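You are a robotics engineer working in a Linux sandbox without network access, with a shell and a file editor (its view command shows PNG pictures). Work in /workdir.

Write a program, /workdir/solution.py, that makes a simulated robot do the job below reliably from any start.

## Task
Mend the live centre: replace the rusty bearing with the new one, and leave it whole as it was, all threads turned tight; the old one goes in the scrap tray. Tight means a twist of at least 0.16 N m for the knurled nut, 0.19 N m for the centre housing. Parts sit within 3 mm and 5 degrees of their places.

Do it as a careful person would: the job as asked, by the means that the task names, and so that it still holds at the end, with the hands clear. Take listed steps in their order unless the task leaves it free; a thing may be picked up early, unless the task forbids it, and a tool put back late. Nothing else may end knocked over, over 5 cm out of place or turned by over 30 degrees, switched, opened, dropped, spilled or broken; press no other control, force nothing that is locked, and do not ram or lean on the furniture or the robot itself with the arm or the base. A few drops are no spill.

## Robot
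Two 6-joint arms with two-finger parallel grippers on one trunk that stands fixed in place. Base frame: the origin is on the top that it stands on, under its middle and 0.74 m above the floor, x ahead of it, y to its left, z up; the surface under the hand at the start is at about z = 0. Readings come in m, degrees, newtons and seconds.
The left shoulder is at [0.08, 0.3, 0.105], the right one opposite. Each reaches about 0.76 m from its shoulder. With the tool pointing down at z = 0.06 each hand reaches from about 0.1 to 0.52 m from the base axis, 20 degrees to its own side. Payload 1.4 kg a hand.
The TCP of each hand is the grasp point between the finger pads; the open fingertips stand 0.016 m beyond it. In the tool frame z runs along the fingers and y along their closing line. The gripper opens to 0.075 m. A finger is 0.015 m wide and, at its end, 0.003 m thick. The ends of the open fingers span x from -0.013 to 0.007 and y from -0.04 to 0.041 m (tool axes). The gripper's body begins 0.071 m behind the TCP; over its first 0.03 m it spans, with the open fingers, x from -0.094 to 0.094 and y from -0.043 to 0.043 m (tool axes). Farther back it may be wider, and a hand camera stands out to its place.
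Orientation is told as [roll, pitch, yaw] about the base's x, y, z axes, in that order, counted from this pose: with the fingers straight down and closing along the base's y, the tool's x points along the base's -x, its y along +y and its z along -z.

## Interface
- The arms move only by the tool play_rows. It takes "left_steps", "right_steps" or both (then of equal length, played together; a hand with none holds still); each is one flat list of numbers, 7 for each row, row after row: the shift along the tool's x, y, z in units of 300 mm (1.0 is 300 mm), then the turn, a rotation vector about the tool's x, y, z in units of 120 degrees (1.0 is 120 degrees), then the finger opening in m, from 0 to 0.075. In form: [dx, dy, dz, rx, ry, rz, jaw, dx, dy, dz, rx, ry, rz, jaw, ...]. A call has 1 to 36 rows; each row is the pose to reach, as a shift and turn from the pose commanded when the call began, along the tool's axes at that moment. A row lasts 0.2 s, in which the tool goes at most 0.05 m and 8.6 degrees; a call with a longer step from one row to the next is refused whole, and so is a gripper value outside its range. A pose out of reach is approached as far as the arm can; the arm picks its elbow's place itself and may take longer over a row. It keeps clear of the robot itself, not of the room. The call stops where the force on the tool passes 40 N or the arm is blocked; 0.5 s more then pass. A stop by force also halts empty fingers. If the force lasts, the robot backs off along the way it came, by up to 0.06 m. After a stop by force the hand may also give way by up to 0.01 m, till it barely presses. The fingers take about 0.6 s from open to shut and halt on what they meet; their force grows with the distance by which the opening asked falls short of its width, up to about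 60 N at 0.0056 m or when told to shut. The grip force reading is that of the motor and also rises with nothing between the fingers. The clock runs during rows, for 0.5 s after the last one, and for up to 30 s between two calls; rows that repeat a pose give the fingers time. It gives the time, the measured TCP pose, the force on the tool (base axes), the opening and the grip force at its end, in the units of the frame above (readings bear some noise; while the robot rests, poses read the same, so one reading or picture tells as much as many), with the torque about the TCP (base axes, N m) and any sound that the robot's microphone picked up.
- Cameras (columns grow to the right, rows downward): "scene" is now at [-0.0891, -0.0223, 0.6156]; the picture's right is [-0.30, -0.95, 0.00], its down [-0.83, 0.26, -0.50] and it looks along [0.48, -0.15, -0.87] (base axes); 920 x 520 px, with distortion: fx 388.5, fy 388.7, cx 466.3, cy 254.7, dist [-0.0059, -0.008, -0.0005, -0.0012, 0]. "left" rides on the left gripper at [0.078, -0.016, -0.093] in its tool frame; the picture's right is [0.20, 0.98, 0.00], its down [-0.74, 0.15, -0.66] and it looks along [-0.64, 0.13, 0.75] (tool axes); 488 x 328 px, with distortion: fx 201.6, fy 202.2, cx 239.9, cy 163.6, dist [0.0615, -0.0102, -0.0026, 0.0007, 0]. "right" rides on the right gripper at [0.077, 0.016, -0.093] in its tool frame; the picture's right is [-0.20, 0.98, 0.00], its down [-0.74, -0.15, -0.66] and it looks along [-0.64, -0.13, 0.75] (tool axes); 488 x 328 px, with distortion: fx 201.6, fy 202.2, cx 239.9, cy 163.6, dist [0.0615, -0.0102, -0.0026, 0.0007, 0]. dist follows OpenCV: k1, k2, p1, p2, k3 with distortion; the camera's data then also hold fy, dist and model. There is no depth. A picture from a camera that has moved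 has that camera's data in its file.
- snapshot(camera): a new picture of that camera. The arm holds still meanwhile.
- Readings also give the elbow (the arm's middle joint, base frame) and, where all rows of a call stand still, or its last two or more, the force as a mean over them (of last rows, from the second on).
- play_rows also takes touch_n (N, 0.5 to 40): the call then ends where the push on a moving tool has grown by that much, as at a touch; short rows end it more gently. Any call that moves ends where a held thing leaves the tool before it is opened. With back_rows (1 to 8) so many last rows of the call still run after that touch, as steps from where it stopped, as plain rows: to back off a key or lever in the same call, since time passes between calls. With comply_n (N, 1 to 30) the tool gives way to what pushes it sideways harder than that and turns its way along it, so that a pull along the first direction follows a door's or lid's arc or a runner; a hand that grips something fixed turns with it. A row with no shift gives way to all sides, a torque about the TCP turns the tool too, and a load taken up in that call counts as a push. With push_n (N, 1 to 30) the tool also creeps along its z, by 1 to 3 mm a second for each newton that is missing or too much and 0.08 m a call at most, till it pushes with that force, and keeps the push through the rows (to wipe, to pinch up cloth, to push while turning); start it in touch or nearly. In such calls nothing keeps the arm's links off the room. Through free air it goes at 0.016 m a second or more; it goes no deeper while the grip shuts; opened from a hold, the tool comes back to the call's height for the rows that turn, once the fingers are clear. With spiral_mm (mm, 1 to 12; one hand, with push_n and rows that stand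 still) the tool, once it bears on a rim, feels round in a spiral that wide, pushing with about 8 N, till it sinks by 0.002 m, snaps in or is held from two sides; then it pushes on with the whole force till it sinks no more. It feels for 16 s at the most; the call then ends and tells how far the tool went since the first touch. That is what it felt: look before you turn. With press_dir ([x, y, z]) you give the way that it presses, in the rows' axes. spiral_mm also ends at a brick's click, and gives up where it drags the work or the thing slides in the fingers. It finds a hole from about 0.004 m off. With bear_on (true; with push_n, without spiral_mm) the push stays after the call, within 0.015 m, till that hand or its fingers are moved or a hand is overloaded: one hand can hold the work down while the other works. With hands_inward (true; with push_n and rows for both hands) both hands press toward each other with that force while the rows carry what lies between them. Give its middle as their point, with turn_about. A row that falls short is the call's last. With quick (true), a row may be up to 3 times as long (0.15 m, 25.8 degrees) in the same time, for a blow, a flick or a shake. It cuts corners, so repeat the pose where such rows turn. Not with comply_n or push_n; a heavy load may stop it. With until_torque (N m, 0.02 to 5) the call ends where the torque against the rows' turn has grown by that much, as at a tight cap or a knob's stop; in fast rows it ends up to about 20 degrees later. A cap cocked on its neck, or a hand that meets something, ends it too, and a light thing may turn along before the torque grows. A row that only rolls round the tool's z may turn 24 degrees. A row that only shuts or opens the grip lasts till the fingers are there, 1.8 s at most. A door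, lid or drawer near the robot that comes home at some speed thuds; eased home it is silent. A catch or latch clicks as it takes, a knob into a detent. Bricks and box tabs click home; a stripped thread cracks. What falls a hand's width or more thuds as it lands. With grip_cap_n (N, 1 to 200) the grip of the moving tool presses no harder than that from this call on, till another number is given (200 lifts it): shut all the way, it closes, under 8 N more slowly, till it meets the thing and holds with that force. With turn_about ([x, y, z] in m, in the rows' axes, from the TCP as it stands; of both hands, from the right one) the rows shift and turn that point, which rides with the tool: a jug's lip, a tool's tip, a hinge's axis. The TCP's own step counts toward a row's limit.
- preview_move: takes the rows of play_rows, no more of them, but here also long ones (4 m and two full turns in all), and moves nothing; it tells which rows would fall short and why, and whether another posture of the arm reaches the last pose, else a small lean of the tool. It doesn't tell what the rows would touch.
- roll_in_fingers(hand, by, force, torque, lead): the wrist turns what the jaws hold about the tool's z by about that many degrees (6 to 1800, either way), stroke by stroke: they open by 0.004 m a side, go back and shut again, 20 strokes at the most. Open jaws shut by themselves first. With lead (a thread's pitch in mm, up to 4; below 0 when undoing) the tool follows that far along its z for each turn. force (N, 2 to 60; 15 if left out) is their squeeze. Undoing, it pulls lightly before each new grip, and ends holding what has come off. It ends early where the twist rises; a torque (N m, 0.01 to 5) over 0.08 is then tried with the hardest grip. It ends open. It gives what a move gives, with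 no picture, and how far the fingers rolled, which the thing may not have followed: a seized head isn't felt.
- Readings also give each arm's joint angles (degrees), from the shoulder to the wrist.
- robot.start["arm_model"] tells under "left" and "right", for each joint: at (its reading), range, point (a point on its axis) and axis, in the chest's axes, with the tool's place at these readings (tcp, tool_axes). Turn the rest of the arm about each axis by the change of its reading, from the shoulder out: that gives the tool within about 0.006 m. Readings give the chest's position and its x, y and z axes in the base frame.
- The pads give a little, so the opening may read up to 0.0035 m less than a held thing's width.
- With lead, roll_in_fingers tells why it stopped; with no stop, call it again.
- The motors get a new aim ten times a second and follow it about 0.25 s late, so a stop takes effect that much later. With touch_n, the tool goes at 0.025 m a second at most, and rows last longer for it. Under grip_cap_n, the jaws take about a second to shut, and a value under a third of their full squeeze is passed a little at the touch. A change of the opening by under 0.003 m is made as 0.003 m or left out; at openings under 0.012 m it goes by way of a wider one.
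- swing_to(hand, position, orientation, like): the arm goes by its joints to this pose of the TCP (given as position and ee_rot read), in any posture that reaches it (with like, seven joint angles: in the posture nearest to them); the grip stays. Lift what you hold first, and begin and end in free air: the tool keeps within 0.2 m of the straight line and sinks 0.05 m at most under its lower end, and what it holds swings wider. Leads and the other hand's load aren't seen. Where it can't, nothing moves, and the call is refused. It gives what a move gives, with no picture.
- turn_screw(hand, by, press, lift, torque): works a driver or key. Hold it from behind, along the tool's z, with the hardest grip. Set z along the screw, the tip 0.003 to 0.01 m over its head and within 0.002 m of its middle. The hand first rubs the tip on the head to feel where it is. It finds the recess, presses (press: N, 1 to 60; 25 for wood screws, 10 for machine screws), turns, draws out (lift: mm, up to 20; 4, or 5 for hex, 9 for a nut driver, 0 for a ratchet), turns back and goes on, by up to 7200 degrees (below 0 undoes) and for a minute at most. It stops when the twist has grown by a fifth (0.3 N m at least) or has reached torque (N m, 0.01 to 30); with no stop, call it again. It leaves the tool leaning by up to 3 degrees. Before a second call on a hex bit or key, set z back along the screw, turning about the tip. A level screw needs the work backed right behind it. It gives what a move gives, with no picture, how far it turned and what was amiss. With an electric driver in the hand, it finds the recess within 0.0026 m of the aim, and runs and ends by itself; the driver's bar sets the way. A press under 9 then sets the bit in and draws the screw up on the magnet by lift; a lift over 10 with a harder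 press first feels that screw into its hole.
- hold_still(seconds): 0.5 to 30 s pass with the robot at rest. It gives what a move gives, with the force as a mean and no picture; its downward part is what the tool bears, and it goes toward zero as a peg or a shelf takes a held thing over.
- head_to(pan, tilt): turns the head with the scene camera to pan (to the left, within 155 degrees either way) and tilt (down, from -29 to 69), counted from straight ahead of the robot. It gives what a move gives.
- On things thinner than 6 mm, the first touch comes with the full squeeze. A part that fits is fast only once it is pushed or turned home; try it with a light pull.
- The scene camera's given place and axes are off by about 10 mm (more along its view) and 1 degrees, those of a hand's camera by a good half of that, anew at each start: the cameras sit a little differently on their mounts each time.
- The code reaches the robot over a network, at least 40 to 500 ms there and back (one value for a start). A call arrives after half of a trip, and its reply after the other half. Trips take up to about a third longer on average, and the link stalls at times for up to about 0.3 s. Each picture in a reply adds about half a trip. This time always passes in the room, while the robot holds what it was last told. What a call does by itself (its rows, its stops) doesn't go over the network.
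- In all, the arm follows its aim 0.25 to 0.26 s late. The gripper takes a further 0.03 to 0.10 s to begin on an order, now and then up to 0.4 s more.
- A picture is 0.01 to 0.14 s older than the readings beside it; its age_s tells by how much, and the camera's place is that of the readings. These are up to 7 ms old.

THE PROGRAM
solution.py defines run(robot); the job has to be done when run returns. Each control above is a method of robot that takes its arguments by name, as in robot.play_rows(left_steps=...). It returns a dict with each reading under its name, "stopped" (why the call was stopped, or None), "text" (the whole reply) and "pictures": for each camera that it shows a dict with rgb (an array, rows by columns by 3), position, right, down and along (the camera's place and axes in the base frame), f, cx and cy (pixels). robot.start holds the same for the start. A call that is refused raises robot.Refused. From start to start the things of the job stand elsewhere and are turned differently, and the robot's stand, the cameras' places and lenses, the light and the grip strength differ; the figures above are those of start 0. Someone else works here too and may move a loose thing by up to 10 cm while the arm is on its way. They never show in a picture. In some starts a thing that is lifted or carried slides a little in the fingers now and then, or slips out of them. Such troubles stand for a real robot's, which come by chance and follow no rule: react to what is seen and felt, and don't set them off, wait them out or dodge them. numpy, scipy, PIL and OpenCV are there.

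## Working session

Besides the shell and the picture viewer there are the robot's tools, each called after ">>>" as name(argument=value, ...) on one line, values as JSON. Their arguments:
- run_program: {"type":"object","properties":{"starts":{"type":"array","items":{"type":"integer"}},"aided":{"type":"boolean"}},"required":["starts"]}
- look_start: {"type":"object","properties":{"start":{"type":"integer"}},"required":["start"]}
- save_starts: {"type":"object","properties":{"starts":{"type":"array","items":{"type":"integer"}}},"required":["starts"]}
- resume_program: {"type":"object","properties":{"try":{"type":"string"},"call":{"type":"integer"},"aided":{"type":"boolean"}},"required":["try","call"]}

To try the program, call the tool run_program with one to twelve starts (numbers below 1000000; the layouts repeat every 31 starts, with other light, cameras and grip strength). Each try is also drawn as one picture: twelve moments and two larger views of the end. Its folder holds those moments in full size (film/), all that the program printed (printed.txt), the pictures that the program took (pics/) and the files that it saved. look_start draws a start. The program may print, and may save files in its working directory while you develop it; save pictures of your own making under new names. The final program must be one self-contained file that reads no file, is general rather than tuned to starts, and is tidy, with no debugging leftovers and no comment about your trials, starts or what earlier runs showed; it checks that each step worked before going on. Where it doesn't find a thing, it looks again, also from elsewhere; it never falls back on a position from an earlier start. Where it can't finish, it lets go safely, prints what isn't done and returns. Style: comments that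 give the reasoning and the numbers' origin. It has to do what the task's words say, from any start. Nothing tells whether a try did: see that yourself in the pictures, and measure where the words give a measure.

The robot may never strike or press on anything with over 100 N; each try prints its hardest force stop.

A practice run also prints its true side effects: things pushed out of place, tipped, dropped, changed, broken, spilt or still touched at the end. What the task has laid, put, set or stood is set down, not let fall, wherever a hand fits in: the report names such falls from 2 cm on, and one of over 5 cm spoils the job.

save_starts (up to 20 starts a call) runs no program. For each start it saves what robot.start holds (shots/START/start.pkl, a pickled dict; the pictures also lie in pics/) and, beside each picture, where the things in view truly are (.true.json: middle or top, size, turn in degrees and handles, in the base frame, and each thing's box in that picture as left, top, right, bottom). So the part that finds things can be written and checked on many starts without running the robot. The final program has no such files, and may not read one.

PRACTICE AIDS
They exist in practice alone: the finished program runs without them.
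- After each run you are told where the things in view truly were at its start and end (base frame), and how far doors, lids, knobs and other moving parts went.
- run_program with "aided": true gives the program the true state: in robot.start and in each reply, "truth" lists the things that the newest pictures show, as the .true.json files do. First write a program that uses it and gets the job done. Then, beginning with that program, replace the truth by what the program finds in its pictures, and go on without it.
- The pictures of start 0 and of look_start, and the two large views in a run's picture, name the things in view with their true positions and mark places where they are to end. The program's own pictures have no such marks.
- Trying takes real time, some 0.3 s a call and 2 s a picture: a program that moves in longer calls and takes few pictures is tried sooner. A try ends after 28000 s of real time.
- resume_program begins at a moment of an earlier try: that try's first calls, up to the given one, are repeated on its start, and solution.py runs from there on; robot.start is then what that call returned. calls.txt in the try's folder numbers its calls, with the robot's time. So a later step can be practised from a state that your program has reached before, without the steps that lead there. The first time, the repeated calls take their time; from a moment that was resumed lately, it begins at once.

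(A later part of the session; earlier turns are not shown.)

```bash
        """Opens, winds to the first yaw, grips and turns to the last; gives the twist at the end."""
        arm, bearing = self.arm, self.arm.bearing_to(self.fixture)

        def rows(a, b):
            n = int(norm((b - a)[3:]) / 23 + norm((b - a)[:3]) / 0.02) + 1
            return a + np.r_[np.arange(1, n), n - 0.25, n][:, None] / n * (b - a)

        here, start = arm.pose, np.r_[self.on_axis(self.hold_height(part)), bearing + first, tilt]
        here[3] = bearing + wrap(here[3] - bearing)
        turns = (last - first - 5 * np.sign(last - first)) / 360       # 5 degrees go in play and wind-up
        part.turned += turns
        back, forth = rows(here, start), rows(start, np.r_[self.on_axis(self.hold_height(part)), bearing + last, tilt])
        done = arm.follow(np.r_[back, forth], jaw=[part.width + 0.016] * len(back) + [0.0] * len(forth), rest=1, grip_cap_n=grip)
        say(f"  stroke turned {part.turned:.2f} twist {arm.twist} lag {arm.aim - arm.q}")  #DEV
        if not done or not arm.has(part):
            part.turned -= turns
            raise Trouble("the fingers lost it in turning")
        return arm.twist

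    def unscrew(self, part):
        arm, (low, high, tilt) = self.arm, self.swing(part)
        arm.line(np.r_[self.on_axis(self.hold_height(part)), arm.pose[3], tilt], rest=1)
        self.sight_mounted(part, self.sight_fixture(arm), part.seat + part.turned * PITCH)
        slips = 0
        while part.turned < part.turns + 0.2:
            before = part.turned
            if self.stroke(part, low, high, tilt, HARD_GRIP) > TIGHT:    # the fingers slid round it
                part.turned, slips = before, slips + 1
                if slips > 3:
                    raise Trouble("it does not come loose")
        part.turned = part.turns
        arm.grip(part.width + 0.02)
        arm.line(np.r_[arm.pose[:3], arm.bearing_to(self.fixture) + (low + high) / 2, tilt])

    def tighten(self, part):
        """Runs a part down with a grip that slips at a safe twist, until that twist is reached."""
        arm, (low, high, tilt) = self.arm, self.swing(part)
        grip = SLIP_TWIST / (0.38 * part.width) + 3     # the grip comes out 3 N under its cap
        while self.stroke(part, high, low, tilt, grip) < AT_SEAT:
            if part.turned < -2:
                part.turned = part.turns
                raise Trouble("it turns without getting tight")
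        part.turned = 0
        for _ in range(4):
            twist = self.stroke(part, (low + high) / 2 + 25, (low + high) / 2 - 25, tilt, grip)
            if twist > TIGHT:
                break
            grip *= 1.2 if twist > AT_SEAT else 1
        else:
            raise Trouble("it does not get tight")
        part.turned = 0
        arm.follow([arm.pose], jaw=part.width + 0.025, rest=1)
        self.sight_mounted(part, self.sight_fixture(arm), part.seat)
        arm.line(np.r_[self.on_axis(0.237 if part is self.housing else 0.158), arm.pose[3:]])
        print(f"The {part.name} is tight: the wrist read {twist:.2f} N m.")

    def give_up(self, trouble):
        print(f"Not done: {trouble}.")
        for step in (self.recover, lambda: [self.park(arm, arm.held) for arm in self.arms if arm.held], lambda: self.stow(*self.arms)):
            try:
                step()
            except Trouble as further:
                print(f"In letting go: {further}.")


def run(robot):
    job = Job(robot)
    try:
        job.mend()
        print("The live centre is mended.")
    except Trouble as trouble:
        job.give_up(trouble)
E
python3 - <<'E'
s=open('e_things.py').read()
s=s.replace('''    turns: float = 0                        # of its thread
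''','''    turns: float = 0                        # of its thread
    turned: float = 0                       # how many of them are undone
''')
s=s.replace('''    def shape(self, ground=TABLE, on_shaft=False):
        r, h =''','''    def blocks(self, at):
        return [block(at, radius=self.radius, top=at[2] + self.height)]

    def shape(self, ground=TABLE, on_shaft=False):
        r, h =''')
s=s.replace('''    def shape(self, ground=TABLE, on_shaft=False):
        r, (low''','''    def blocks(self, at):
        return [block(at, radius=self.radius, top=at[2] + self.SHOULDER), block(at, radius=self.SHANK, top=at[2] + self.height)]

    def shape(self, ground=TABLE, on_shaft=False):
        r, (low''')
s=s.replace('''FIXTURE = Shape(''','''FINGER_HULLS = ([(5, 3, 16), (5, 0, 16), (-8, 0, 16), (5, 7.6, -11), (-43, 1.5, -25), (5, 0, -25)],
                [(5, 7.6, -11), (5, 0, -11), (-43, 1.5, -25), (6, 30, -60), (6, 0, -60), (-60, 3, -60)],
                [(-70, -40, -60), (-70, 20, -60), (10, 20, -60), (10, -40, -60), (20, 20, -100), (20, -40, -100)])
FIXTURE = Shape(''')
s=s.replace("return np.array([[0, 0, self.height / 2, self.radius]])","return np.c_[circle(self.radius - 0.006, self.height / 2, 4), [0.007] * 4]")
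open('e_things.py','w').write(s)
s=open('d_vision.py').read()
s=s.replace('''    @property
    def merit(self):''','''    def __str__(self):  #DEV
        return f"[{self.merit:.2f}: o{self.outline:.2f} c{self.contrast:.2f} t{self.colour:.2f}] {np.round(self.values, 4).tolist()}"  #DEV
  #DEV
    @property
    def merit(self):''')
open('d_vision.py','w').write(s)
s=open('../hook.py').read()
s=s.replace("class Logged:",'''_VIEWS=[]
def keep_view(v,name):
    flush_views(); _VIEWS.append((v,f"v{_LAST['n']:03d}_{name}.jpg"))
def flush_views():
    import os,sys; sys.path.insert(0,'/workdir/dev'); import viz
    os.makedirs('views',exist_ok=True)
    while _VIEWS:
        v,n=_VIEWS.pop(); viz.save(viz.draw(v,2),'views/'+n)
def tint_of(view,shape,placed):
    px=view.pixels(apply(shape.facing(placed),shape.spots)); ok=view.shows(px)
    return 'tint '+str(np.median(view.sample(view.layers,px)[ok],0)[:3]) if ok.any() else ''
def check_held(arm):
    key={'knurled nut':'nut','green seal':'seal','red bearing':'red','distance ring':'distance','thrust race':'thrust','brass spacer':'brass'}.get(arm.held.name,arm.held.name); t=truth(key)
    if t:
        M=arm.tool@arm.grasp; c=M[:3,3]+M[:3,2]*arm.held.height/2; say('  held est-true mm',(c-t['centre'])*1000,'tilt est',round(np.degrees(np.arccos(M[2,2])),1),'true',t['tilt'])
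class Logged:''')
s=s.replace("    finally: say(","    finally: flush_views(); say(")
open('../hook.py','w').write(s)
E
cd /workdir; python3 dev/build.py dev; python3 - <<'E'
import pickle
L=pickle.load(open('/workdir/runs/010_start2/log.pkl','rb'))['log']
print({t['name'] for l in L for t in (l.get('truth') or [])})
E
```

```text
1549 lines
{'brass sleeve', 'green seal', 'thrust race', 'scrap', 'leaflet', 'rusty bearing', 'new bearing', 'scrap tray', 'knurled nut', 'centre housing', 'black distance ring', 'red bearing'}
```

```bash
cd /workdir; ls; ls dev dev/src; wc -l dev/src/*; cat dev/build.py; cat dev/hook.py
```

```text
dev
pics
runs
shots
solution.py
start0
dev:
__pycache__
arm3.py
build.py
e1.py
e10.py
e2.py
e3.py
e4.py
e5.py
e6.py
e7.py
e8.py
e9.py
fing.py
fixcal.py
hook.py
kin.py
kin2.py
lib0.py
lib1.py
lib2.py
logs.py
m1.py
mont.py
src
vis0.py
vis1.py
viz.py
x1.py

dev/src:
a_geometry.py
b_arm.py
c_space.py
d_vision.py
e_things.py
f_bench.py
g_job.py
  146 dev/src/a_geometry.py
  158 dev/src/b_arm.py
  125 dev/src/c_space.py
  236 dev/src/d_vision.py
  143 dev/src/e_things.py
  283 dev/src/f_bench.py
  398 dev/src/g_job.py
 1489 total
"""build.py final | dev [extra.py]: joins dev/src/*.py into solution.py"""
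import sys,glob,re
mode=sys.argv[1]; out=''
for f in sorted(glob.glob('/workdir/dev/src/[a-z]_*.py')):
    s=open(f).read(); s=re.sub(r'^from [a-z]_\w+ import \*\n','',s,flags=re.M)
    if mode=='final': s=re.sub(r'^.*#DEV\n','',s,flags=re.M)
    out+=s
if mode!='final':
    for f in sys.argv[2:]: out+='\n\n'+open(f).read()
    out+='\n\n'+open('/workdir/dev/hook.py').read()
open('/workdir/solution.py','w').write(out); compile(out,'solution.py','exec'); print(len(out.splitlines()),'lines')
# ---- development harness
import pickle as _pk, time as _time, traceback as _tb, copy as _copy
np.set_printoptions(precision=2,suppress=True,linewidth=220)
_OUT=[None]; _LAST={'clock':0,'n':0,'truth':None,'pic':0}
def say(*a):
    if _OUT[0] is None: _OUT[0]=open('out.txt','w')
    print(*a,file=_OUT[0],flush=True)
_print=print
def print(*a,**k):
    _print(*a,**k)
    if 'file' not in k: say('PRINT',*a)
def _pack(r):
    r=dict(r); r['pictures']={k:{**v,'rgb':cv2.imencode('.png',v['rgb'])[1]} for k,v in (r.get('pictures') or {}).items()}; return r
def _unpack(r):
    r=dict(r); r['pictures']={k:{**v,'rgb':cv2.imdecode(v['rgb'],-1)} for k,v in r['pictures'].items()}; return r
def truth(name):
    for t in _LAST['truth'] or []:
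        if name in t['name']: return t
_VIEWS=[]
def keep_view(v,name):
    flush_views(); _VIEWS.append((v,f"v{_LAST['n']:03d}_{name}.jpg"))
def flush_views():
    import os,sys; sys.path.insert(0,'/workdir/dev'); import viz
    os.makedirs('views',exist_ok=True)
    while _VIEWS:
        v,n=_VIEWS.pop(); viz.save(viz.draw(v,2),'views/'+n)
def tint_of(view,shape,placed):
    px=view.pixels(apply(shape.facing(placed),shape.spots)); ok=view.shows(px)
    return 'tint '+str(np.median(view.sample(view.layers,px)[ok],0)[:3]) if ok.any() else ''
def check_held(arm):
    key={'knurled nut':'nut','green seal':'seal','red bearing':'red','distance ring':'distance','thrust race':'thrust','brass spacer':'brass'}.get(arm.held.name,arm.held.name); t=truth(key)
    if t:
        M=arm.tool@arm.grasp; c=M[:3,3]+M[:3,2]*arm.held.height/2; say('  held est-true mm',(c-t['centre'])*1000,'tilt est',round(np.degrees(np.arccos(M[2,2])),1),'true',t['tilt'])
class Logged:
    def __init__(s,robot,write=True):
        s.robot=robot; s.start=robot.start; s.Refused=robot.Refused; s.f=open('log.pkl','wb') if write else None; s.keep('start',{},robot.start); s.seen={}
    def keep(s,name,kw,r):
        if s.f: _pk.dump((name,kw,_pack(r)),s.f); s.f.flush()
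        if r.get('truth'): _LAST['truth']=r['truth']
    def __getattr__(s,name):
        def call(**kw):
            try: r=getattr(s.robot,name)(**kw)
            except s.Refused as e:
                say('   REFUSED',name,str(e)[:300])
                if s.f: _pk.dump((name,kw,{'refused':str(e),'pictures':{}}),s.f)
                raise
            s.keep(name,kw,r); _LAST['n']+=1; _LAST['clock']=r.get('clock',_LAST['clock'])
            extra=[l for l in r['text'].split('\n') if l and not l.startswith(('left_','right_','clock','chest','head pan','truth','right joints allow','left joints allow','stops so far'))]
            side='left' if 'left_steps' in kw or kw.get('hand')=='left' else 'right'
            if name=='snapshot': say(f"    #{_LAST['n']} snapshot {kw['camera']}")
            elif side+'_position' in r: say(f"    #{_LAST['n']} t={r['clock']} {name[:5]} {side[0]} n={len(kw.get(side+'_steps',[]))//7} p={(np.array(r[side+'_position'])*1000).round(1).tolist()} e={r[side+'_ee_rot']} F={r[side+'_contact_force']} Tz={r[side+'_ft_torque'][2]} o={r[side+'_opening']} g={r[side+'_grip_force']}",extra or '')
            for t in r.get('truth') or []:
                if 'centre' in t:
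                    v=(t['centre'],t.get('tilt')); o=s.seen.get(t['name'])
                    if o is None or np.abs(np.subtract(o[0],v[0])).max()>0.0011 or abs((o[1] or 0)-(v[1] or 0))>1:
                        s.seen[t['name']]=v; say(f"        T {t['name']} {t['centre']} tilt {t.get('tilt')} z {t.get('foot_top_z')}")
            return r
        return call
_run=run
def run(robot):
    t=_time.time(); c=_time.process_time()
    try: _run(Logged(robot))
    except Exception: say(_tb.format_exc()); raise
    finally: flush_views(); say('END sim',_LAST['clock'],'calls',_LAST['n'],'real',round(_time.time()-t),'cpu',round(_time.process_time()-c))
```

```bash
cd /workdir; cat dev/src/a_geometry.py dev/src/b_arm.py
```

```text
"""Mend the live centre: strip it down to the rusty bearing, swap that, and build it up again.

The head camera lays out the table.  One arm does the job, steered by its hand camera: each look
at the fixture corrects the arm's joint offsets, and each loose part is looked at before it is
taken.  Lengths are in m, angles in degrees, unless a comment says otherwise.  A "pose" is
[x, y, z, yaw, tilt] of the TCP; a positive tilt leans the fingers away from the hand camera.
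"""
from dataclasses import dataclass

import cv2
import numpy as np
from scipy.spatial.transform import Rotation

UP = np.array([0.0, 0.0, 1.0])
TOOL_DOWN = np.diag([-1.0, 1.0, -1.0])      # the tool's axes where ee_rot reads zero
RANDOM = np.random.default_rng(0)


class Trouble(Exception):
    """A step did not work out."""


# ---------------------------------------------------------------- geometry

def sind(a):
    return np.sin(np.radians(a))


def cosd(a):
    return np.cos(np.radians(a))


def atand(y, x):
    return np.degrees(np.arctan2(y, x))


def wrap(a):
    return (a + 180) % 360 - 180


def norm(v):
    return np.linalg.norm(v, axis=-1)


def stack(*columns):
    return np.stack(np.broadcast_arrays(*columns), -1).astype(float)


def lattice(*axes):
    """All combinations of the given values, one to a row."""
    return stack(*np.meshgrid(*axes, indexing="ij")).reshape(-1, len(axes))


def about(axis, angle):
    """Rotation matrices about x (0), y (1) or z (2)."""
    i, j = (axis + 1) % 3, (axis + 2) % 3
    R = np.zeros(np.shape(angle) + (3, 3))
    R[..., axis, axis] = 1
    R[..., i, i] = R[..., j, j] = cosd(angle)
    R[..., j, i] = sind(angle)
    R[..., i, j] = -sind(angle)
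    return R


def frame(p, R=np.eye(3)):
    M = np.zeros(np.broadcast_shapes(np.shape(p)[:-1], R.shape[:-2]) + (4, 4))
    M[..., :3, :3], M[..., :3, 3], M[..., 3, 3] = R, p, 1
    return M


def inverse(M):
    return np.linalg.inv(M)


def apply(M, points):
    return points @ np.swapaxes(M[..., :3, :3], -1, -2) + M[..., None, :3, 3]


def nudge(x):
    """The frame of a shift and a rotation vector (radians)."""
    return frame(x[..., :3], Rotation.from_rotvec(x[..., 3:]).as_matrix())


def nudge_of(M):
    return np.concatenate([M[..., :3, 3], Rotation.from_matrix(M[..., :3, :3]).as_rotvec()], -1)


def tool_frame(pose):
    return frame(pose[..., :3], about(2, pose[..., 3]) @ about(1, -pose[..., 4]) @ TOOL_DOWN)


def moved(pose, by=(0, 0, 0), yaw=0):
    return pose + np.r_[by, yaw, 0]


class Chain:
    """Closed-form kinematics of one arm, from robot.start["arm_model"].

    Joints 2 to 4 bend in the upright plane that joint 1 turns; 5 and 6 cross in the wrist.
    The left arm's angles are mirrored so that one set of formulas serves both.
    """
    REAL = [0, 1, 3, 4, 5, 6]               # the third of the seven readings is no joint
    MIDDLE = np.array([0, 0, 0, 0, 90, 0])

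    def __init__(self, model, chest):
        points = np.array(model["point"])[self.REAL] + chest
        axes = np.array(model["axis"])[self.REAL]
        self.sign = np.where([1, 0, 0, 0, 1, 1], axes[0, 2], 1)
        self.limits = np.sort(self.mirror(np.array(model["range"])[self.REAL].T), 0)
        wrist = points[5] + axes[5] * ((points[4] - points[5]) @ axes[5])
        self.base = np.r_[points[0, :2], points[1, 2]]
        self.out = norm(points[1] - self.base)
        self.links = norm(np.diff([*points[1:4], wrist], axis=0))
        at = self.mirror(np.array(model["at"])[self.REAL])
        forearm = points[3] - points[2]
        self.crook = at[1] + at[2] - atand(norm(forearm[:2]), forearm[2])
        self.hand = np.array(model["tool_axes"]) @ (np.array(model["tcp"]) + chest - wrist)

    def mirror(self, q):
        return (q - self.MIDDLE) * self.sign + self.MIDDLE

    def skeleton(self, q):
        """Shoulder, elbow, end of the forearm and wrist."""
        lean = np.cumsum(q[..., 1:4], -1) - [0, self.crook, 0]
        sums = np.triu(np.ones((4, 4)))[1:] * self.links[:, None]
        r = self.out + sind(lean) @ sums
        return self.base + stack(r * cosd(q[..., :1]), r * sind(q[..., :1]), cosd(lean) @ sums)

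    def forward(self, q):
        R = (about(2, q[..., 0]) @ about(1, q[..., 1:4].sum(-1) - 180) @ about(0, 90 - q[..., 4])
             @ about(2, -q[..., 5]) @ TOOL_DOWN)
        return frame(self.skeleton(q)[..., 3, :] + R @ self.hand, R)

    def joints(self, M):
        """The elbow-up angles for these tool frames; a stretched arm where they are too far."""
        upper, fore, last = self.links
        wrist = M[..., :3, 3] - M[..., :3, :3] @ self.hand - self.base
        turn = atand(wrist[..., 1], wrist[..., 0])
        R = about(2, -turn) @ M[..., :3, :3] @ TOOL_DOWN
        lean = 180 + atand(R[..., 0, 2], R[..., 2, 2])
        r = norm(wrist[..., :2]) - self.out - last * sind(lean)
        z = wrist[..., 2] - last * cosd(lean)
        bend = np.degrees(np.arccos(np.clip((r * r + z * z - upper ** 2 - fore ** 2) / (2 * upper * fore), -1, 1)))
        shoulder = atand(r, z) - atand(fore * sind(bend), upper + fore * cosd(bend))
        return stack(turn, shoulder, bend + self.crook, lean - shoulder - bend - self.crook,
                     90 + np.degrees(np.arcsin(R[..., 1, 2])), -atand(R[..., 1, 0], R[..., 1, 1]))
from a_geometry import *


# ---------------------------------------------------------------- one arm

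class Arm:
    """Moves one arm along poses, making up for its soft joints.

    The joints truly stand `error` off their readings.  Each look at the fixture improves that
    estimate, as in a Kalman filter with the covariance `doubt`.
    """
    # A joint gives way by its torque over STIFFNESS (N m / rad), and friction leaves it short of
    # its aim by SHORTFALL (going up, going down).  Both are ratios of aims to readings.
    STIFFNESS = np.array([80, 80, 80, 10, 10, 10.0])
    SHORTFALL = np.array([[0.4, 1.0, 0.9, 1.1, 0.85, 0.9], [-0.4, -1.2, -1.0, -1.1, -0.85, -0.9]])
    FIRST_DOUBT = np.array([1.5, 1.5, 1.5, 2.5, 2.5, 2.5])      # "2 to 6 degrees" in all
    DRIFT = np.array([0.15, 0.2, 0.2, 0.35, 0.35, 0.6])        # backlash between looks

    def __init__(self, robot, side):
        self.robot, self.side = robot, side
        self.chain = Chain(robot.start["arm_model"][side], np.array(robot.start["chest position"]))
        self.base = self.chain.base[:2]
        self.error, self.doubt = np.zeros(6), np.diag(self.FIRST_DOUBT ** 2)
        self.shortfall = self.SHORTFALL.copy()
        self.load = 0.0                     # weight in the fingers, N
        self.held = self.grasp = None       # the part in the fingers, and its frame in the tool's
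        self.camera = self.told_camera = None   # the camera's frame in the tool's: true, and as told
        self.read(robot.start)
        self.jaw, self.aim = min(self.opening, 0.075), None

    def read(self, reply):
        def reading(name):
            return np.array(reply[f"{self.side}_{name}"], float)
        R = Rotation.from_euler("xyz", reading("ee_rot"), degrees=True).as_matrix() @ TOOL_DOWN
        # The angles and the pose are rounded separately, so their mean is finer than either.
        self.q = (self.chain.mirror(reading("joint angles")[Chain.REAL])
                  + self.chain.joints(frame(reading("position"), R))) / 2
        self.opening, self.squeeze = float(reading("opening")), float(reading("grip_force"))
        self.force, self.twist = reading("contact_force"), abs(reading("ft_torque")[2])

    @property
    def tool(self):
        return self.chain.forward(self.q + self.error)

    @property
    def pose(self):
        M = self.tool
        return np.r_[M[:3, 3], atand(-M[0, 1], M[1, 1]), atand(-M[2, 0], -M[2, 2])]

    def bearing_to(self, point):
        return atand(point[..., 1] - self.base[1], point[..., 0] - self.base[0])

    def joints(self, poses):
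        """The readings at these poses.  Up high joint 4 runs out, and the tool tilts as it must."""
        poses = poses.copy()
        for _ in range(5):
            q = self.chain.joints(tool_frame(poses)) - self.error
            excess = np.clip(q[..., 3] - self.chain.limits[1, 3] + 2.5, 0, 25)
            if excess.max() < 0.3:
                break
            poses[..., 4] += excess
        return q

    def sag(self, q, load):
        z = self.chain.forward(q + np.r_[np.zeros((1, 6)), 0.01 * np.eye(6)])[:, 2, 3]
        return np.degrees(load * (z[1:] - z[0]) / np.radians(0.01) / self.STIFFNESS)

    def play(self, aims, jaws, **options):
        """Sends joint aims as rows; tells whether they ran to their end."""
        M = self.chain.forward(np.r_[[self.aim], aims])
        steps = nudge_of(inverse(M[:-1]) @ M[1:])
        # Quick rows may be 0.15 m and 25.8 degrees long.
        parts = np.maximum(norm(steps[:, :3]) / 0.12, norm(steps[:, 3:]) / np.radians(25)).astype(int) + 1
        aims = np.vstack([np.linspace(a, b, n + 1)[1:] for a, b, n in zip([self.aim, *aims], aims, parts)])
        jaws = np.repeat(np.broadcast_to(jaws, len(parts)), parts)
        for first in range(0, len(aims), 36):
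            some = slice(first, first + 36)
            rows = nudge_of(inverse(self.chain.forward(self.aim)) @ self.chain.forward(aims[some]))
            rows = np.c_[rows[:, :3] / 0.3, rows[:, 3:] / np.radians(120), jaws[some]]
            reply = self.robot.play_rows(**{self.side + "_steps": rows.ravel().tolist()}, quick=True, **options)
            self.read(reply)
            self.aim, self.jaw = aims[some][-1], jaws[some][-1]
            if "commanded pose is now the measured" in reply["text"]:
                self.aim = self.q
            elif reply["stopped"] or "as far as the arm can" in reply["text"]:
                self.anchor()
            else:
                continue
            return False
        return True

    def anchor(self):
        """Rows count from the commanded pose; this makes it known by commanding the present one."""
        self.aim = np.clip(self.q + self.sag(self.q, self.load), *self.chain.limits)
        M, like = self.chain.forward(self.aim), np.zeros(7)
        like[Chain.REAL] = self.chain.mirror(self.aim)
        angles = Rotation.from_matrix(M[:3, :3] @ TOOL_DOWN).as_euler("xyz", degrees=True)
        self.read(self.robot.swing_to(hand=self.side, position=M[:3, 3].tolist(),
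                                      orientation=angles.tolist(), like=like.tolist()))

    def follow(self, poses, jaw=None, rest=0, load=None, **options):
        """One row to a pose, and `rest` more at the last; each joint is led by its shortfall."""
        def band(q, weight):                # friction grows with the load on shoulder and elbow
            return self.shortfall + np.outer([0.4, -0.4], np.abs(self.sag(q, weight)) * [0, 1, 1, 0, 0, 0])
        if self.aim is None:
            self.anchor()
        load = self.load if load is None else load
        lead = np.clip(self.aim - self.q - self.sag(self.q, self.load), *band(self.q, self.load)[::-1])
        goals, last, way, aims = self.joints(np.array(poses)), self.q.copy(), np.zeros(6), []
        for q in goals:
            going = np.abs(q - last) > 0.06
            way[going], last[going] = np.sign(q - last)[going], q[going]
            up, down = band(q, load)
            aims.append(q + np.select([way > 0, way < 0], [up, down], lead) + self.sag(q, load))
        self.load, self.way, self.miss = load, way, None
        aims = np.clip(aims, self.chain.limits[0] + 0.2, self.chain.limits[1] - 0.2)
        # The fingers move in rows of their own, which last until they are there.
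        rows = [(self.aim, self.jaw)]
        for aim, opening in zip(aims, np.broadcast_to(self.jaw if jaw is None else jaw, len(aims))):
            rows += [(rows[-1][0], opening)] * int(abs(opening - rows[-1][1]) > 1e-4) + [(aim, opening)]
        done = self.play(*map(np.array, zip(*rows[1:], *rows[-1:] * rest)), **options)
        self.miss = goals[-1] - self.q
        return done

    def line(self, pose, step=0.02, **options):
        here = self.pose
        change = pose - here
        change[3] = wrap(change[3])
        n = int(max(norm(change[:3]) / step, norm(change[3:]) / 12)) + 1
        shares = np.r_[np.arange(1, n), [n - 0.25] * (n > 1), n] / n    # a short last row ends gently
        return self.follow(here + shares[:, None] * change, **options)

    def settle(self, pose, within=0.001, **options):
        """Goes to a pose in free air exactly, learning the joints' shortfall on the way."""
        for _ in range(3):
            if self.line(pose, rest=2, **options):
                for j in np.flatnonzero(self.way):
                    self.shortfall[int(self.way[j] < 0), j] += 0.5 * np.clip(self.miss[j], -0.6, 0.6)
                self.shortfall = np.clip(self.shortfall, self.SHORTFALL - 0.7, self.SHORTFALL + 0.7)
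            if norm(self.pose[:3] - pose[:3]) < within:
                break

    def touch_down(self, pose, beyond=0.014):
        """Lowers to a pose and on until something bears the hand; gives the height over the pose."""
        for depth in np.arange(0.005, beyond, 0.004):
            self.line(moved(pose, -depth * UP), step=0.008, rest=1)
            over = self.pose[2] - pose[2]
            if over + depth > 0.003:        # in free air the hand ends within 2 mm of its aim
                break
        say(f"  touch: over {over*1000:.1f} depth {depth*1000:.0f} side {(self.pose-pose)[:2]*1000}")  #DEV
        return over

    def grip(self, jaw, **options):
        """Stops pushing, then moves the fingers."""
        self.follow([self.pose] * 2, jaw=[self.jaw, jaw], **options)

    def has(self, part):
        return self.jaw == 0 and abs(self.opening + 0.0006 - part.width) < 0.0022   # the pads give 0.6 mm
```

```bash
cd /workdir; cat dev/src/c_space.py dev/src/d_vision.py
```

```text
from b_arm import *


# ---------------------------------------------------------------- keeping clear

# Balls [x, y, z, radius] in the tool frame that cover the half-open fingers, the gripper's body,
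# the camera and the wrist (from the robot's description and the hand camera's view of them).
TIPS = np.array([[-0.002, y, 0.009, 0.008] for y in (-0.027, 0.027)])
HAND = np.array([[x, side * y, z, r] for side in (-1, 1) for x, y, z, r in [
    (-0.010, 0.028, -0.010, 0.016), (-0.030, 0.028, -0.035, 0.020), (-0.005, 0.033, -0.040, 0.016),
    (-0.068, 0.022, -0.088, 0.028), (-0.030, 0.028, -0.088, 0.028), (0.005, 0.028, -0.088, 0.028),
    (0.076, 0.016, -0.102, 0.024)]]
    + [[0.035, 0, -0.125, 0.030], [-0.044, 0, -0.135, 0.040], [-0.044, 0, -0.166, 0.040]])
BULKY = np.flatnonzero(HAND[:, 2] < -0.06)  # the balls that must also stay off the table
ALONG_LINKS = np.maximum(0, 1 - np.abs(np.arange(0.5, 2.1, 0.25)[:, None] - np.arange(4)))
AMPLE = 0.03                                # more room than this is not sought


def block(at, half=(0, 0), radius=0.0, top=0.0, yaw=0.0, lean=0.0, bottom=-1.0):
    """An obstacle: an upright box with rounded sides, whose y faces may lean in."""
    return np.array([at[0], at[1], yaw, *half, radius, bottom, top, lean])


def distances(points, blocks):
    """From each point (last axis but one) to each block (last axis)."""
    x, y, yaw, half_x, half_y, radius, bottom, top, lean = np.array(blocks, np.float32).T
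    points = points.astype(np.float32)
    dx, dy, z = points[..., :1] - x, points[..., 1:2] - y, points[..., 2:]
    u = np.abs(dx * cosd(yaw) + dy * sind(yaw)) - half_x
    v = (np.abs(dy * cosd(yaw) - dx * sind(yaw)) - half_y) * cosd(lean) + z * sind(lean)
    beside = np.hypot(np.maximum(u, 0), np.maximum(v, 0)) - radius
    return np.hypot(np.maximum(beside, 0), np.maximum(np.maximum(z - top, bottom - z), 0))


def self_clearance(chain, readings):
    """The robot refuses poses that bring the hand this near its own pedestal or upper arm."""
    balls = np.vstack([HAND, TIPS])
    hand, bones = apply(chain.forward(readings), balls[:, :3]), chain.skeleton(readings)
    shoulder, upper = bones[..., :1, :], bones[..., 1:2, :] - bones[..., :1, :]
    along = np.clip(((hand - shoulder) * upper).sum(-1, keepdims=True) / chain.links[0] ** 2, 0, 1)
    to_arm = norm(hand - shoulder - along * upper) - 0.04
    to_pedestal = distances(hand, [block(chain.base, radius=0.075, top=0.13)])[..., 0]
    return (np.minimum(to_arm, to_pedestal) - balls[:, 3]).min(-1)


def body(arm, readings):
    """The centres and radii of the balls that cover the arm and what it holds."""
    q, balls = readings + arm.error, np.vstack([HAND, TIPS])
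    if arm.held:
        balls = np.vstack([balls, np.c_[apply(arm.grasp, arm.held.balls[:, :3]), arm.held.balls[:, 3]]])
    centres = np.concatenate([apply(arm.chain.forward(q), balls[:, :3]), ALONG_LINKS @ arm.chain.skeleton(q)], -2)
    return centres, np.r_[balls[:, 3], [0.038] * len(ALONG_LINKS)]


def clearance(arm, poses, blocks, give=90):
    """The least room round the arm at each pose; -1 if out of reach or tilted by `give` to reach."""
    readings = arm.joints(poses)
    (centres, radii), M = body(arm, readings), arm.chain.forward(readings + arm.error)
    room = (distances(centres, blocks).min(-1) - radii).min(-1)
    over_table = (centres[..., 2] - radii)[..., BULKY].min(-1)
    able = ((readings > arm.chain.limits[0] + 1.5) & (readings < arm.chain.limits[1] - 1.5)).all(-1)
    able &= readings[..., 2] + arm.error[2] > arm.chain.crook + 15      # a straight elbow cannot place the hand
    able &= atand(-M[..., 2, 0], -M[..., 2, 2]) < poses[..., 4] + give
    # The room to itself is known exactly, so half as much will do.
    return np.where(able, np.minimum.reduce([room, over_table, 2 * self_clearance(arm.chain, readings)]), -1)


def placing(point, in_tool, yaw, tilt):
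    """The poses that put a point of the tool frame at a point of the world."""
    R = tool_frame(stack(0, 0, 0, yaw, tilt))[..., :3, :3]
    return stack(*np.moveaxis(point - R @ in_tool, -1, 0), yaw, tilt)


def stances(arm, points, in_tool, blocks, tilts=(0,), yaws=np.arange(-110, 111, 10), give=3):
    """For each set of points (last axes: n by 3), the best [yaw, tilt] to visit them, and its room."""
    yaw, tilt = lattice(yaws, tilts).T
    absolute = arm.bearing_to(points[..., :1, :]) + yaw
    poses = placing(points[..., None, :, :], in_tool, absolute[..., None], tilt[:, None])
    room = clearance(arm, poses, blocks, give).min(-1)
    # With room enough, an upright hand in line with the arm is the most exact.
    best = np.argmax(np.minimum(room, AMPLE) - 4e-5 * np.abs(yaw) - 4e-4 * np.abs(tilt - tilts[0]), -1)[..., None]
    return stack(*(np.take_along_axis(np.broadcast_to(v, room.shape), best, -1)[..., 0] for v in (absolute, tilt, room)))


def route(arm, goal, blocks, pace=1.0, keep_tilt=False):
    """Rows of poses from here to the goal by way of two corners, found by random search."""
    ahead = arm.chain.limits[:, 0].mean()

    def polar(pose):
        bearing = wrap(arm.bearing_to(pose) - ahead) + ahead
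        return np.array([bearing, norm(pose[:2] - arm.base), pose[2], wrap(pose[3] - bearing), pose[4]])

    def paths(corners, n):
        knots = np.concatenate([np.broadcast_to(ends[:1], (len(corners), 1, 5)), corners,
                                np.broadcast_to(ends[1:], (len(corners), 1, 5))], 1)
        weights = np.maximum(0, 1 - np.abs(np.linspace(0, 3, 3 * n + 1)[:, None] - np.arange(4)))
        bearing, r, z, yaw, tilt = np.moveaxis(weights @ knots, -1, 0)
        poses = stack(arm.base[0] + r * cosd(bearing), arm.base[1] + r * sind(bearing), z, yaw + bearing, tilt)
        room = clearance(arm, poses, blocks, 4 if keep_tilt else 90)
        steps = np.diff(poses, axis=1)
        # A row goes 0.055 m or 16 degrees in the open, less where it is tight.
        slow = np.clip(AMPLE / np.maximum(room[:, 1:], 1e-4), 1, 2.5)
        return poses, room, np.maximum(norm(steps[..., :3]) / 0.055, norm(steps[..., 3:]) / 16) * slow

    ends = np.array([polar(arm.pose), polar(goal)])
    best = np.linspace(*ends, 4)[1:3]
    spread = np.array([12, 0.05, 0.04, 30, 0 if keep_tilt else 8])
    tries = np.array([best] + [np.c_[ends[:, :2], np.maximum(ends[:, 2], z), ends[:, 3:]] for z in np.arange(0.06, 0.36, 0.03)])
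    for scale in (1, 1.5, 0.6, 0.3, 2, 1, 0.5, 0.25):
        poses, room, rows = paths(tries, 10)
        floor = np.minimum(poses[:, 0, 2], poses[:, -1, 2])[:, None].clip(max=0.05)
        lack = np.maximum(1 - room / AMPLE, 0).clip(max=3) + 50 * np.maximum(floor - poses[..., 2], 0)
        k = np.argmin(rows.sum(1) + (3 * lack[:, 1:] ** 2 * (rows + 0.1)).sum(1))
        best, least = tries[k], min(room[k, 0], room[k, -1], AMPLE)
        if room[k].min() > least - 0.002 and (k == 0 or scale < 1) or room[k].min() > least / 2 and scale < 0.5:
            break
        tries = best + RANDOM.normal(size=(120, 2, 5)) * spread * scale
        tries[0] = best
    poses, room, rows = (v[0] for v in paths(best[None], 30))
    if room.min() < min(room[0], room[-1], 0.002) - 0.002 or room[-1] < -0.5:
        raise Trouble("there is no clear way for the arm")
    clock = np.r_[0, np.cumsum(rows + 1e-6)] / pace
    n = int(clock[-1]) + 2
    speed = np.minimum(np.minimum(np.arange(n) + 1, n - np.arange(n) - 0.3), 2)     # eased at both ends
    return stack(*(np.interp(np.cumsum(speed) / speed.sum() * clock[-1], clock, column) for column in poses.T))
from c_space import *


# ---------------------------------------------------------------- seeing

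# What an outline point expects: any change, a darker or a lighter inside, or bare table outside.
ANY, DARK, LIGHT, TABLE = 0, 1, -1, 2
# A tint is the log of a colour over the table's, as lightness, red against blue, and green.
# Taken so, it is the same under every light and colour cast.
TINT_AXES = np.array([[1 / 3, 1 / 3, 1 / 3], [1, 0, -1], [-0.5, 1, -0.5]], np.float32)


def likeness(tints, tint, slack):
    return np.exp(-0.5 * (((tints - np.float32(tint)) / np.float32(slack)) ** 2).sum(-1))


class View:
    """A picture with the frame of its camera."""

    def __init__(self, picture):
        axes, _, turn = np.linalg.svd(np.array([picture[k] for k in ("right", "down", "along")], float).T)
        self.frame = frame(np.array(picture["position"], float), axes @ turn)
        self.focal = np.array([picture["f"], picture.get("fy", picture["f"])])
        self.centre = np.array([picture["cx"], picture["cy"]])
        self.lens = picture.get("dist", [0] * 5)
        self.rgb = cv2.GaussianBlur(picture["rgb"].astype(np.float32), (0, 0), 0.6)
        self.tints = np.log(cv2.GaussianBlur(self.rgb, (0, 0), 0.6) + 8) @ TINT_AXES.T
        self.layers = np.dstack([self.tints, np.zeros_like(self.tints[..., 0])])    # fourth: is it table?
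        self.open = np.ones(self.rgb.shape[:2], np.float32)                         # 0 behind the hand

    def pixels(self, points):
        """Where points of the camera's frame show."""
        depth = np.maximum(points[..., 2], 1e-3)
        x, y = points[..., 0] / depth, points[..., 1] / depth
        k1, k2, p1, p2, k3 = self.lens
        r = np.minimum(x * x + y * y, 3)
        gain = 1 + r * (k1 + r * (k2 + r * k3))
        return stack(x * gain + 2 * p1 * x * y + p2 * (r + 2 * x * x),
                     y * gain + 2 * p2 * x * y + p1 * (r + 2 * y * y)) * self.focal + self.centre

    def project(self, points):
        return self.pixels(apply(inverse(self.frame), points))

    def sample(self, image, pixels):
        flat = pixels.reshape(-1, 2).astype(np.float32)
        rows = np.resize(flat, (len(flat) // 1000 + 1, 1000, 2))    # remap wants a picture's shape
        values = cv2.remap(image, rows, None, cv2.INTER_LINEAR, borderMode=cv2.BORDER_CONSTANT)
        return values.reshape(-1, *image.shape[2:])[:len(flat)].reshape(pixels.shape[:-1] + image.shape[2:])

    def shows(self, pixels):
        return self.sample(cv2.erode(self.open, np.ones((5, 5)), borderValue=0), pixels) > 0.5

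    def hide(self, points):
        """Marks the hull of these points of the camera's frame as hidden."""
        cv2.fillConvexPoly(self.open, cv2.convexHull(self.pixels(points).clip(-4e3, 4e3).astype(np.int32)), 0)

    def learn_table(self, points):
        """Takes the table's colour from points of which most lie on it."""
        pixels = self.project(points)
        pixels = pixels[self.shows(pixels)]
        if len(pixels):
            self.layers[..., :3] = self.tints - np.median(self.sample(self.tints, pixels), 0)
            self.layers[..., 3] = likeness(self.layers[..., :3], (-0.15, -0.01, 0), (0.55, 0.10, 0.055))

    def outline(self, placed, edges):
        """The pixels of outline points and their outward normals in the picture."""
        at, along, out = (self.pixels(apply(placed, edges[:, :3] + 1e-4 * step))
                          for step in (0, edges[:, 3:6], edges[:, 6:9]))
        normal = (along - at)[..., ::-1] * [1, -1]
        normal *= (np.sign(((out - at) * normal).sum(-1)) / (norm(normal) + 1e-12))[..., None]
        return at, normal

    def nearest_edges(self, at, normal, kind, reach):
        """How many pixels along each normal the best edge lies, and how strong it is."""
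        t = np.arange(-reach - 1, reach + 1.01, 0.5)
        line, beside = at[:, None] + normal[:, None] * t[:, None], (normal[:, ::-1] * [1, -1])[:, None]
        profile = sum(self.sample(self.rgb, line + k * beside) for k in (-1, 0, 1)) / 3
        slope, t, kind = profile[:, 2:] - profile[:, :-2], t[2:-2], kind[:, None]
        rise = np.where(np.abs(kind) == 1, kind * slope.mean(-1), np.sqrt((slope ** 2).mean(-1)))
        before, peak, after = rise[:, :-2], rise[:, 1:-1], rise[:, 2:]
        merit = np.sqrt(np.maximum(peak, 0)) * np.exp(-(t / reach) ** 2) * (peak >= before) * (peak > after)
        best = np.arange(len(at)), merit.argmax(1)
        shift = t[best[1]] + 0.25 * (before - after)[best] / np.minimum((before - 2 * peak + after)[best], -1e-6)
        found = (merit[best] > 0) & (peak[best] > 2.5)                  # grain stays below 2.5 grey levels
        return np.where(found, shift, 0), np.where(found, peak[best], 0)


def straight(a, b, out, n, kind, margin=0.08):
    """Outline points, as rows of place, direction, outward direction and kind."""
    a, b = np.array(a, float), np.array(b, float)
    return np.c_[a + (b - a) * np.linspace(margin, 1 - margin, n)[:, None], np.tile([*(b - a) / norm(b - a), *out, kind], (n, 1))]


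def circle(radius, z, n, first=0, last=None):
    angles = np.linspace(first, first + 360 - 360 / n if last is None else last, n)
    return stack(radius * cosd(angles), radius * sind(angles), z)


def arc(radius, z, first, last, n, kind, out=(1, 0)):
    radial = circle(1, 0, n, first, last)
    return np.c_[radial * radius + z * UP, np.cross(UP, radial), radial * out[0] + UP * out[1], np.full(n, kind)]


def flanks(eye, radius, bottom, top, n, kind):
    angle = np.degrees(np.arccos(radius / max(norm(eye[:2]), radius)))
    return np.vstack([straight(e * radius + UP * bottom, e * radius + UP * top, e, n, kind)
                      for e in circle(1, 0, 2, -angle, angle)])


def box_outline(eye, half, top, bottom, n, kind):
    """Against its ground a box shows the lower edges of its near sides and the upper of the others."""
    sides = []
    for k, out in enumerate(circle(1, 0, 4)):
        middle = out * half[k % 2] + UP * (bottom if eye @ out > half[k % 2] else top)
        along = np.cross(UP, out) * half[1 - k % 2]
        sides.append(straight(middle - along, middle + along, out, n, kind))
    return np.vstack(sides)


def unhidden(edges, eye, blocks):
    rays = edges[:, None, :3] + (eye - edges[:, None, :3]) * np.linspace(0.02, 0.6, 30)[:, None]
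    return edges[distances(rays, blocks).min((1, 2)) > 0]


@dataclass
class Shape:
    """How a thing looks: its outline as seen from an eye point, and spots of a known tint."""
    outline: callable
    spots: np.ndarray = None
    tint: tuple = (0, 0, 0)
    slack: tuple = (0.5, 0.3, 0.15)
    round: bool = False

    def facing(self, placed):
        """A round thing's frame is turned so that its x points to the camera."""
        if not self.round:
            return placed
        eye = -(placed[..., None, :3, 3] @ placed[..., :3, :3])[..., 0, :]
        return placed @ frame(np.zeros(3), about(2, atand(eye[..., 1], eye[..., 0])))


@dataclass
class Match:
    values: np.ndarray
    doubt: np.ndarray
    outline: float                          # the share of the outline that lies on an edge
    contrast: float                         # 1 if all of it parts the colours that it should
    colour: float                           # 1 if all spots have the right tint

    def __str__(self):  #DEV
        return f"[{self.merit:.2f}: o{self.outline:.2f} c{self.contrast:.2f} t{self.colour:.2f}] {np.round(self.values, 4).tolist()}"  #DEV
  #DEV
    @property
    def merit(self):
        return min(self.outline, 1.5 * self.contrast, 2 * self.colour)


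def colour_score(view, shape, placed):
    if shape.spots is None:
        return np.ones(placed.shape[:-2])
    pixels = view.pixels(apply(placed, shape.spots))
    shown = view.shows(pixels)
    like = likeness(view.sample(view.layers, pixels)[..., :3], shape.tint, shape.slack)
    return (like * shown).sum(-1) / np.maximum(shown.sum(-1), len(shape.spots) / 2)


def contrast_score(view, edges, placed, gap):
    at, normal = view.outline(placed, edges)
    step = view.sample(view.layers, at + gap * normal) - view.sample(view.layers, at - gap * normal)
    kind, shown = edges[:, 9], view.shows(at)
    score = np.select([kind == TABLE, kind == ANY], [step[..., 3] / 0.8, norm(step[..., :3]) / 0.5], kind * step[..., 0] / 0.5)
    return (score.clip(-1, 1) * shown).sum(-1) / np.maximum(shown.sum(-1), len(edges) / 2)


def match(view, shape, place, guess, doubt, gap=3.0, tries=600):
    """Fits a shape to the picture; place(values) gives its frames in the camera's.

    A random search within the doubt (a covariance, or deviations) finds it to a pixel or two;
    least squares on the nearest edges, weighed against the guess, then settles it.
    """
    doubt = np.diag(np.square(doubt)) if np.ndim(doubt) == 1 else doubt
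    values, trust, root = np.array(guess, float), np.linalg.inv(doubt), np.linalg.cholesky(doubt)

    def edges_at(values):
        return shape.outline(inverse(shape.facing(place(values)))[:3, 3])

    for scale, share in ((1.3, 1), (0.5, 0.8), (0.2, 0.6)):
        some = values + scale * RANDOM.normal(size=(int(tries * share ** 2), len(values))) @ root.T
        some[0] = values
        placed = shape.facing(place(some))
        score = contrast_score(view, edges_at(values), placed, max(gap * share, 1.3)) + 0.5 * colour_score(view, shape, placed)
        values = some[np.argmax(score - 0.006 * ((some - guess) @ trust * (some - guess)).sum(1))]
    for reach in (gap + 0.5, gap, 2, 1.5, 1.5):
        edges = edges_at(values)
        at, normal = view.outline(shape.facing(place(values)), edges)
        shown = view.shows(at)
        shift, strength = view.nearest_edges(at, normal, edges[:, 9], reach)
        # Neighbours err alike, so an outline counts as 40 points good to half a pixel.
        weight = shown * np.minimum(strength / 10, 1) / (1 + (shift / (0.25 * reach + 0.1)) ** 2) * 40 / len(edges) / 0.25
        steps = 1e-3 * np.sqrt(np.diag(doubt))
        shifted = view.pixels(apply(shape.facing(place(values + np.diag(steps))), edges[:, :3]))
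        slopes = ((shifted - at) * normal).sum(-1) / steps[:, None]
        after = np.linalg.inv(slopes * weight @ slopes.T + trust)
        values = values + after @ (slopes * weight @ shift - trust @ (values - guess))
    placed, on_edge = shape.facing(place(values)), (np.abs(shift) < 0.8) & (strength > 0) & shown
    view.drawn = getattr(view, "drawn", []) + [(at[shown], on_edge[shown])]  #DEV
    return Match(values, after, on_edge.sum() / max(shown.sum(), len(edges) / 2),
                 float(contrast_score(view, edges, placed, gap)), float(colour_score(view, shape, placed)))


def standing(view):
    """place() for things that stand upright at [x, y, z, yaw]."""
    return lambda v: inverse(view.frame) @ frame(v[..., :3], about(2, v[..., 3]))


def sweep(view, shape, places, doubt, gap=2.0, keep=3):
    """The best match among many [x, y, z, yaw]; they are sifted by colour, then by outline."""
    place, edges = standing(view), shape.outline(np.array([0.2 * shape.round, 0, 0.5]))
    ground = edges[edges[:, 9] == TABLE][::3]
    ground = ground[:, :3] + (0.006 + 1.5 * doubt[0]) * ground[:, 6:9]

    def sift(some):
        placed = shape.facing(place(some))
        around = view.sample(view.layers[..., 3], view.pixels(apply(placed, ground))).mean(-1) if len(ground) else 1
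        return colour_score(view, shape, placed) * around

    colour = np.concatenate([sift(some) for some in np.array_split(places, len(places) // 20000 + 1)])
    order = np.argsort(-colour)[:2000]
    places = places[order]
    score = contrast_score(view, edges, shape.facing(place(places)), gap + 0.5) + colour[order]
    matches = []
    for _ in range(keep):
        best = places[np.argmax(score)]
        matches.append(match(view, shape, place, best, doubt, gap, tries=300))
        score[norm(places[:, :2] - best[:2]) < 0.02] = -9
    return max(matches, key=lambda m: m.outline + m.contrast + 2 * m.colour)
```

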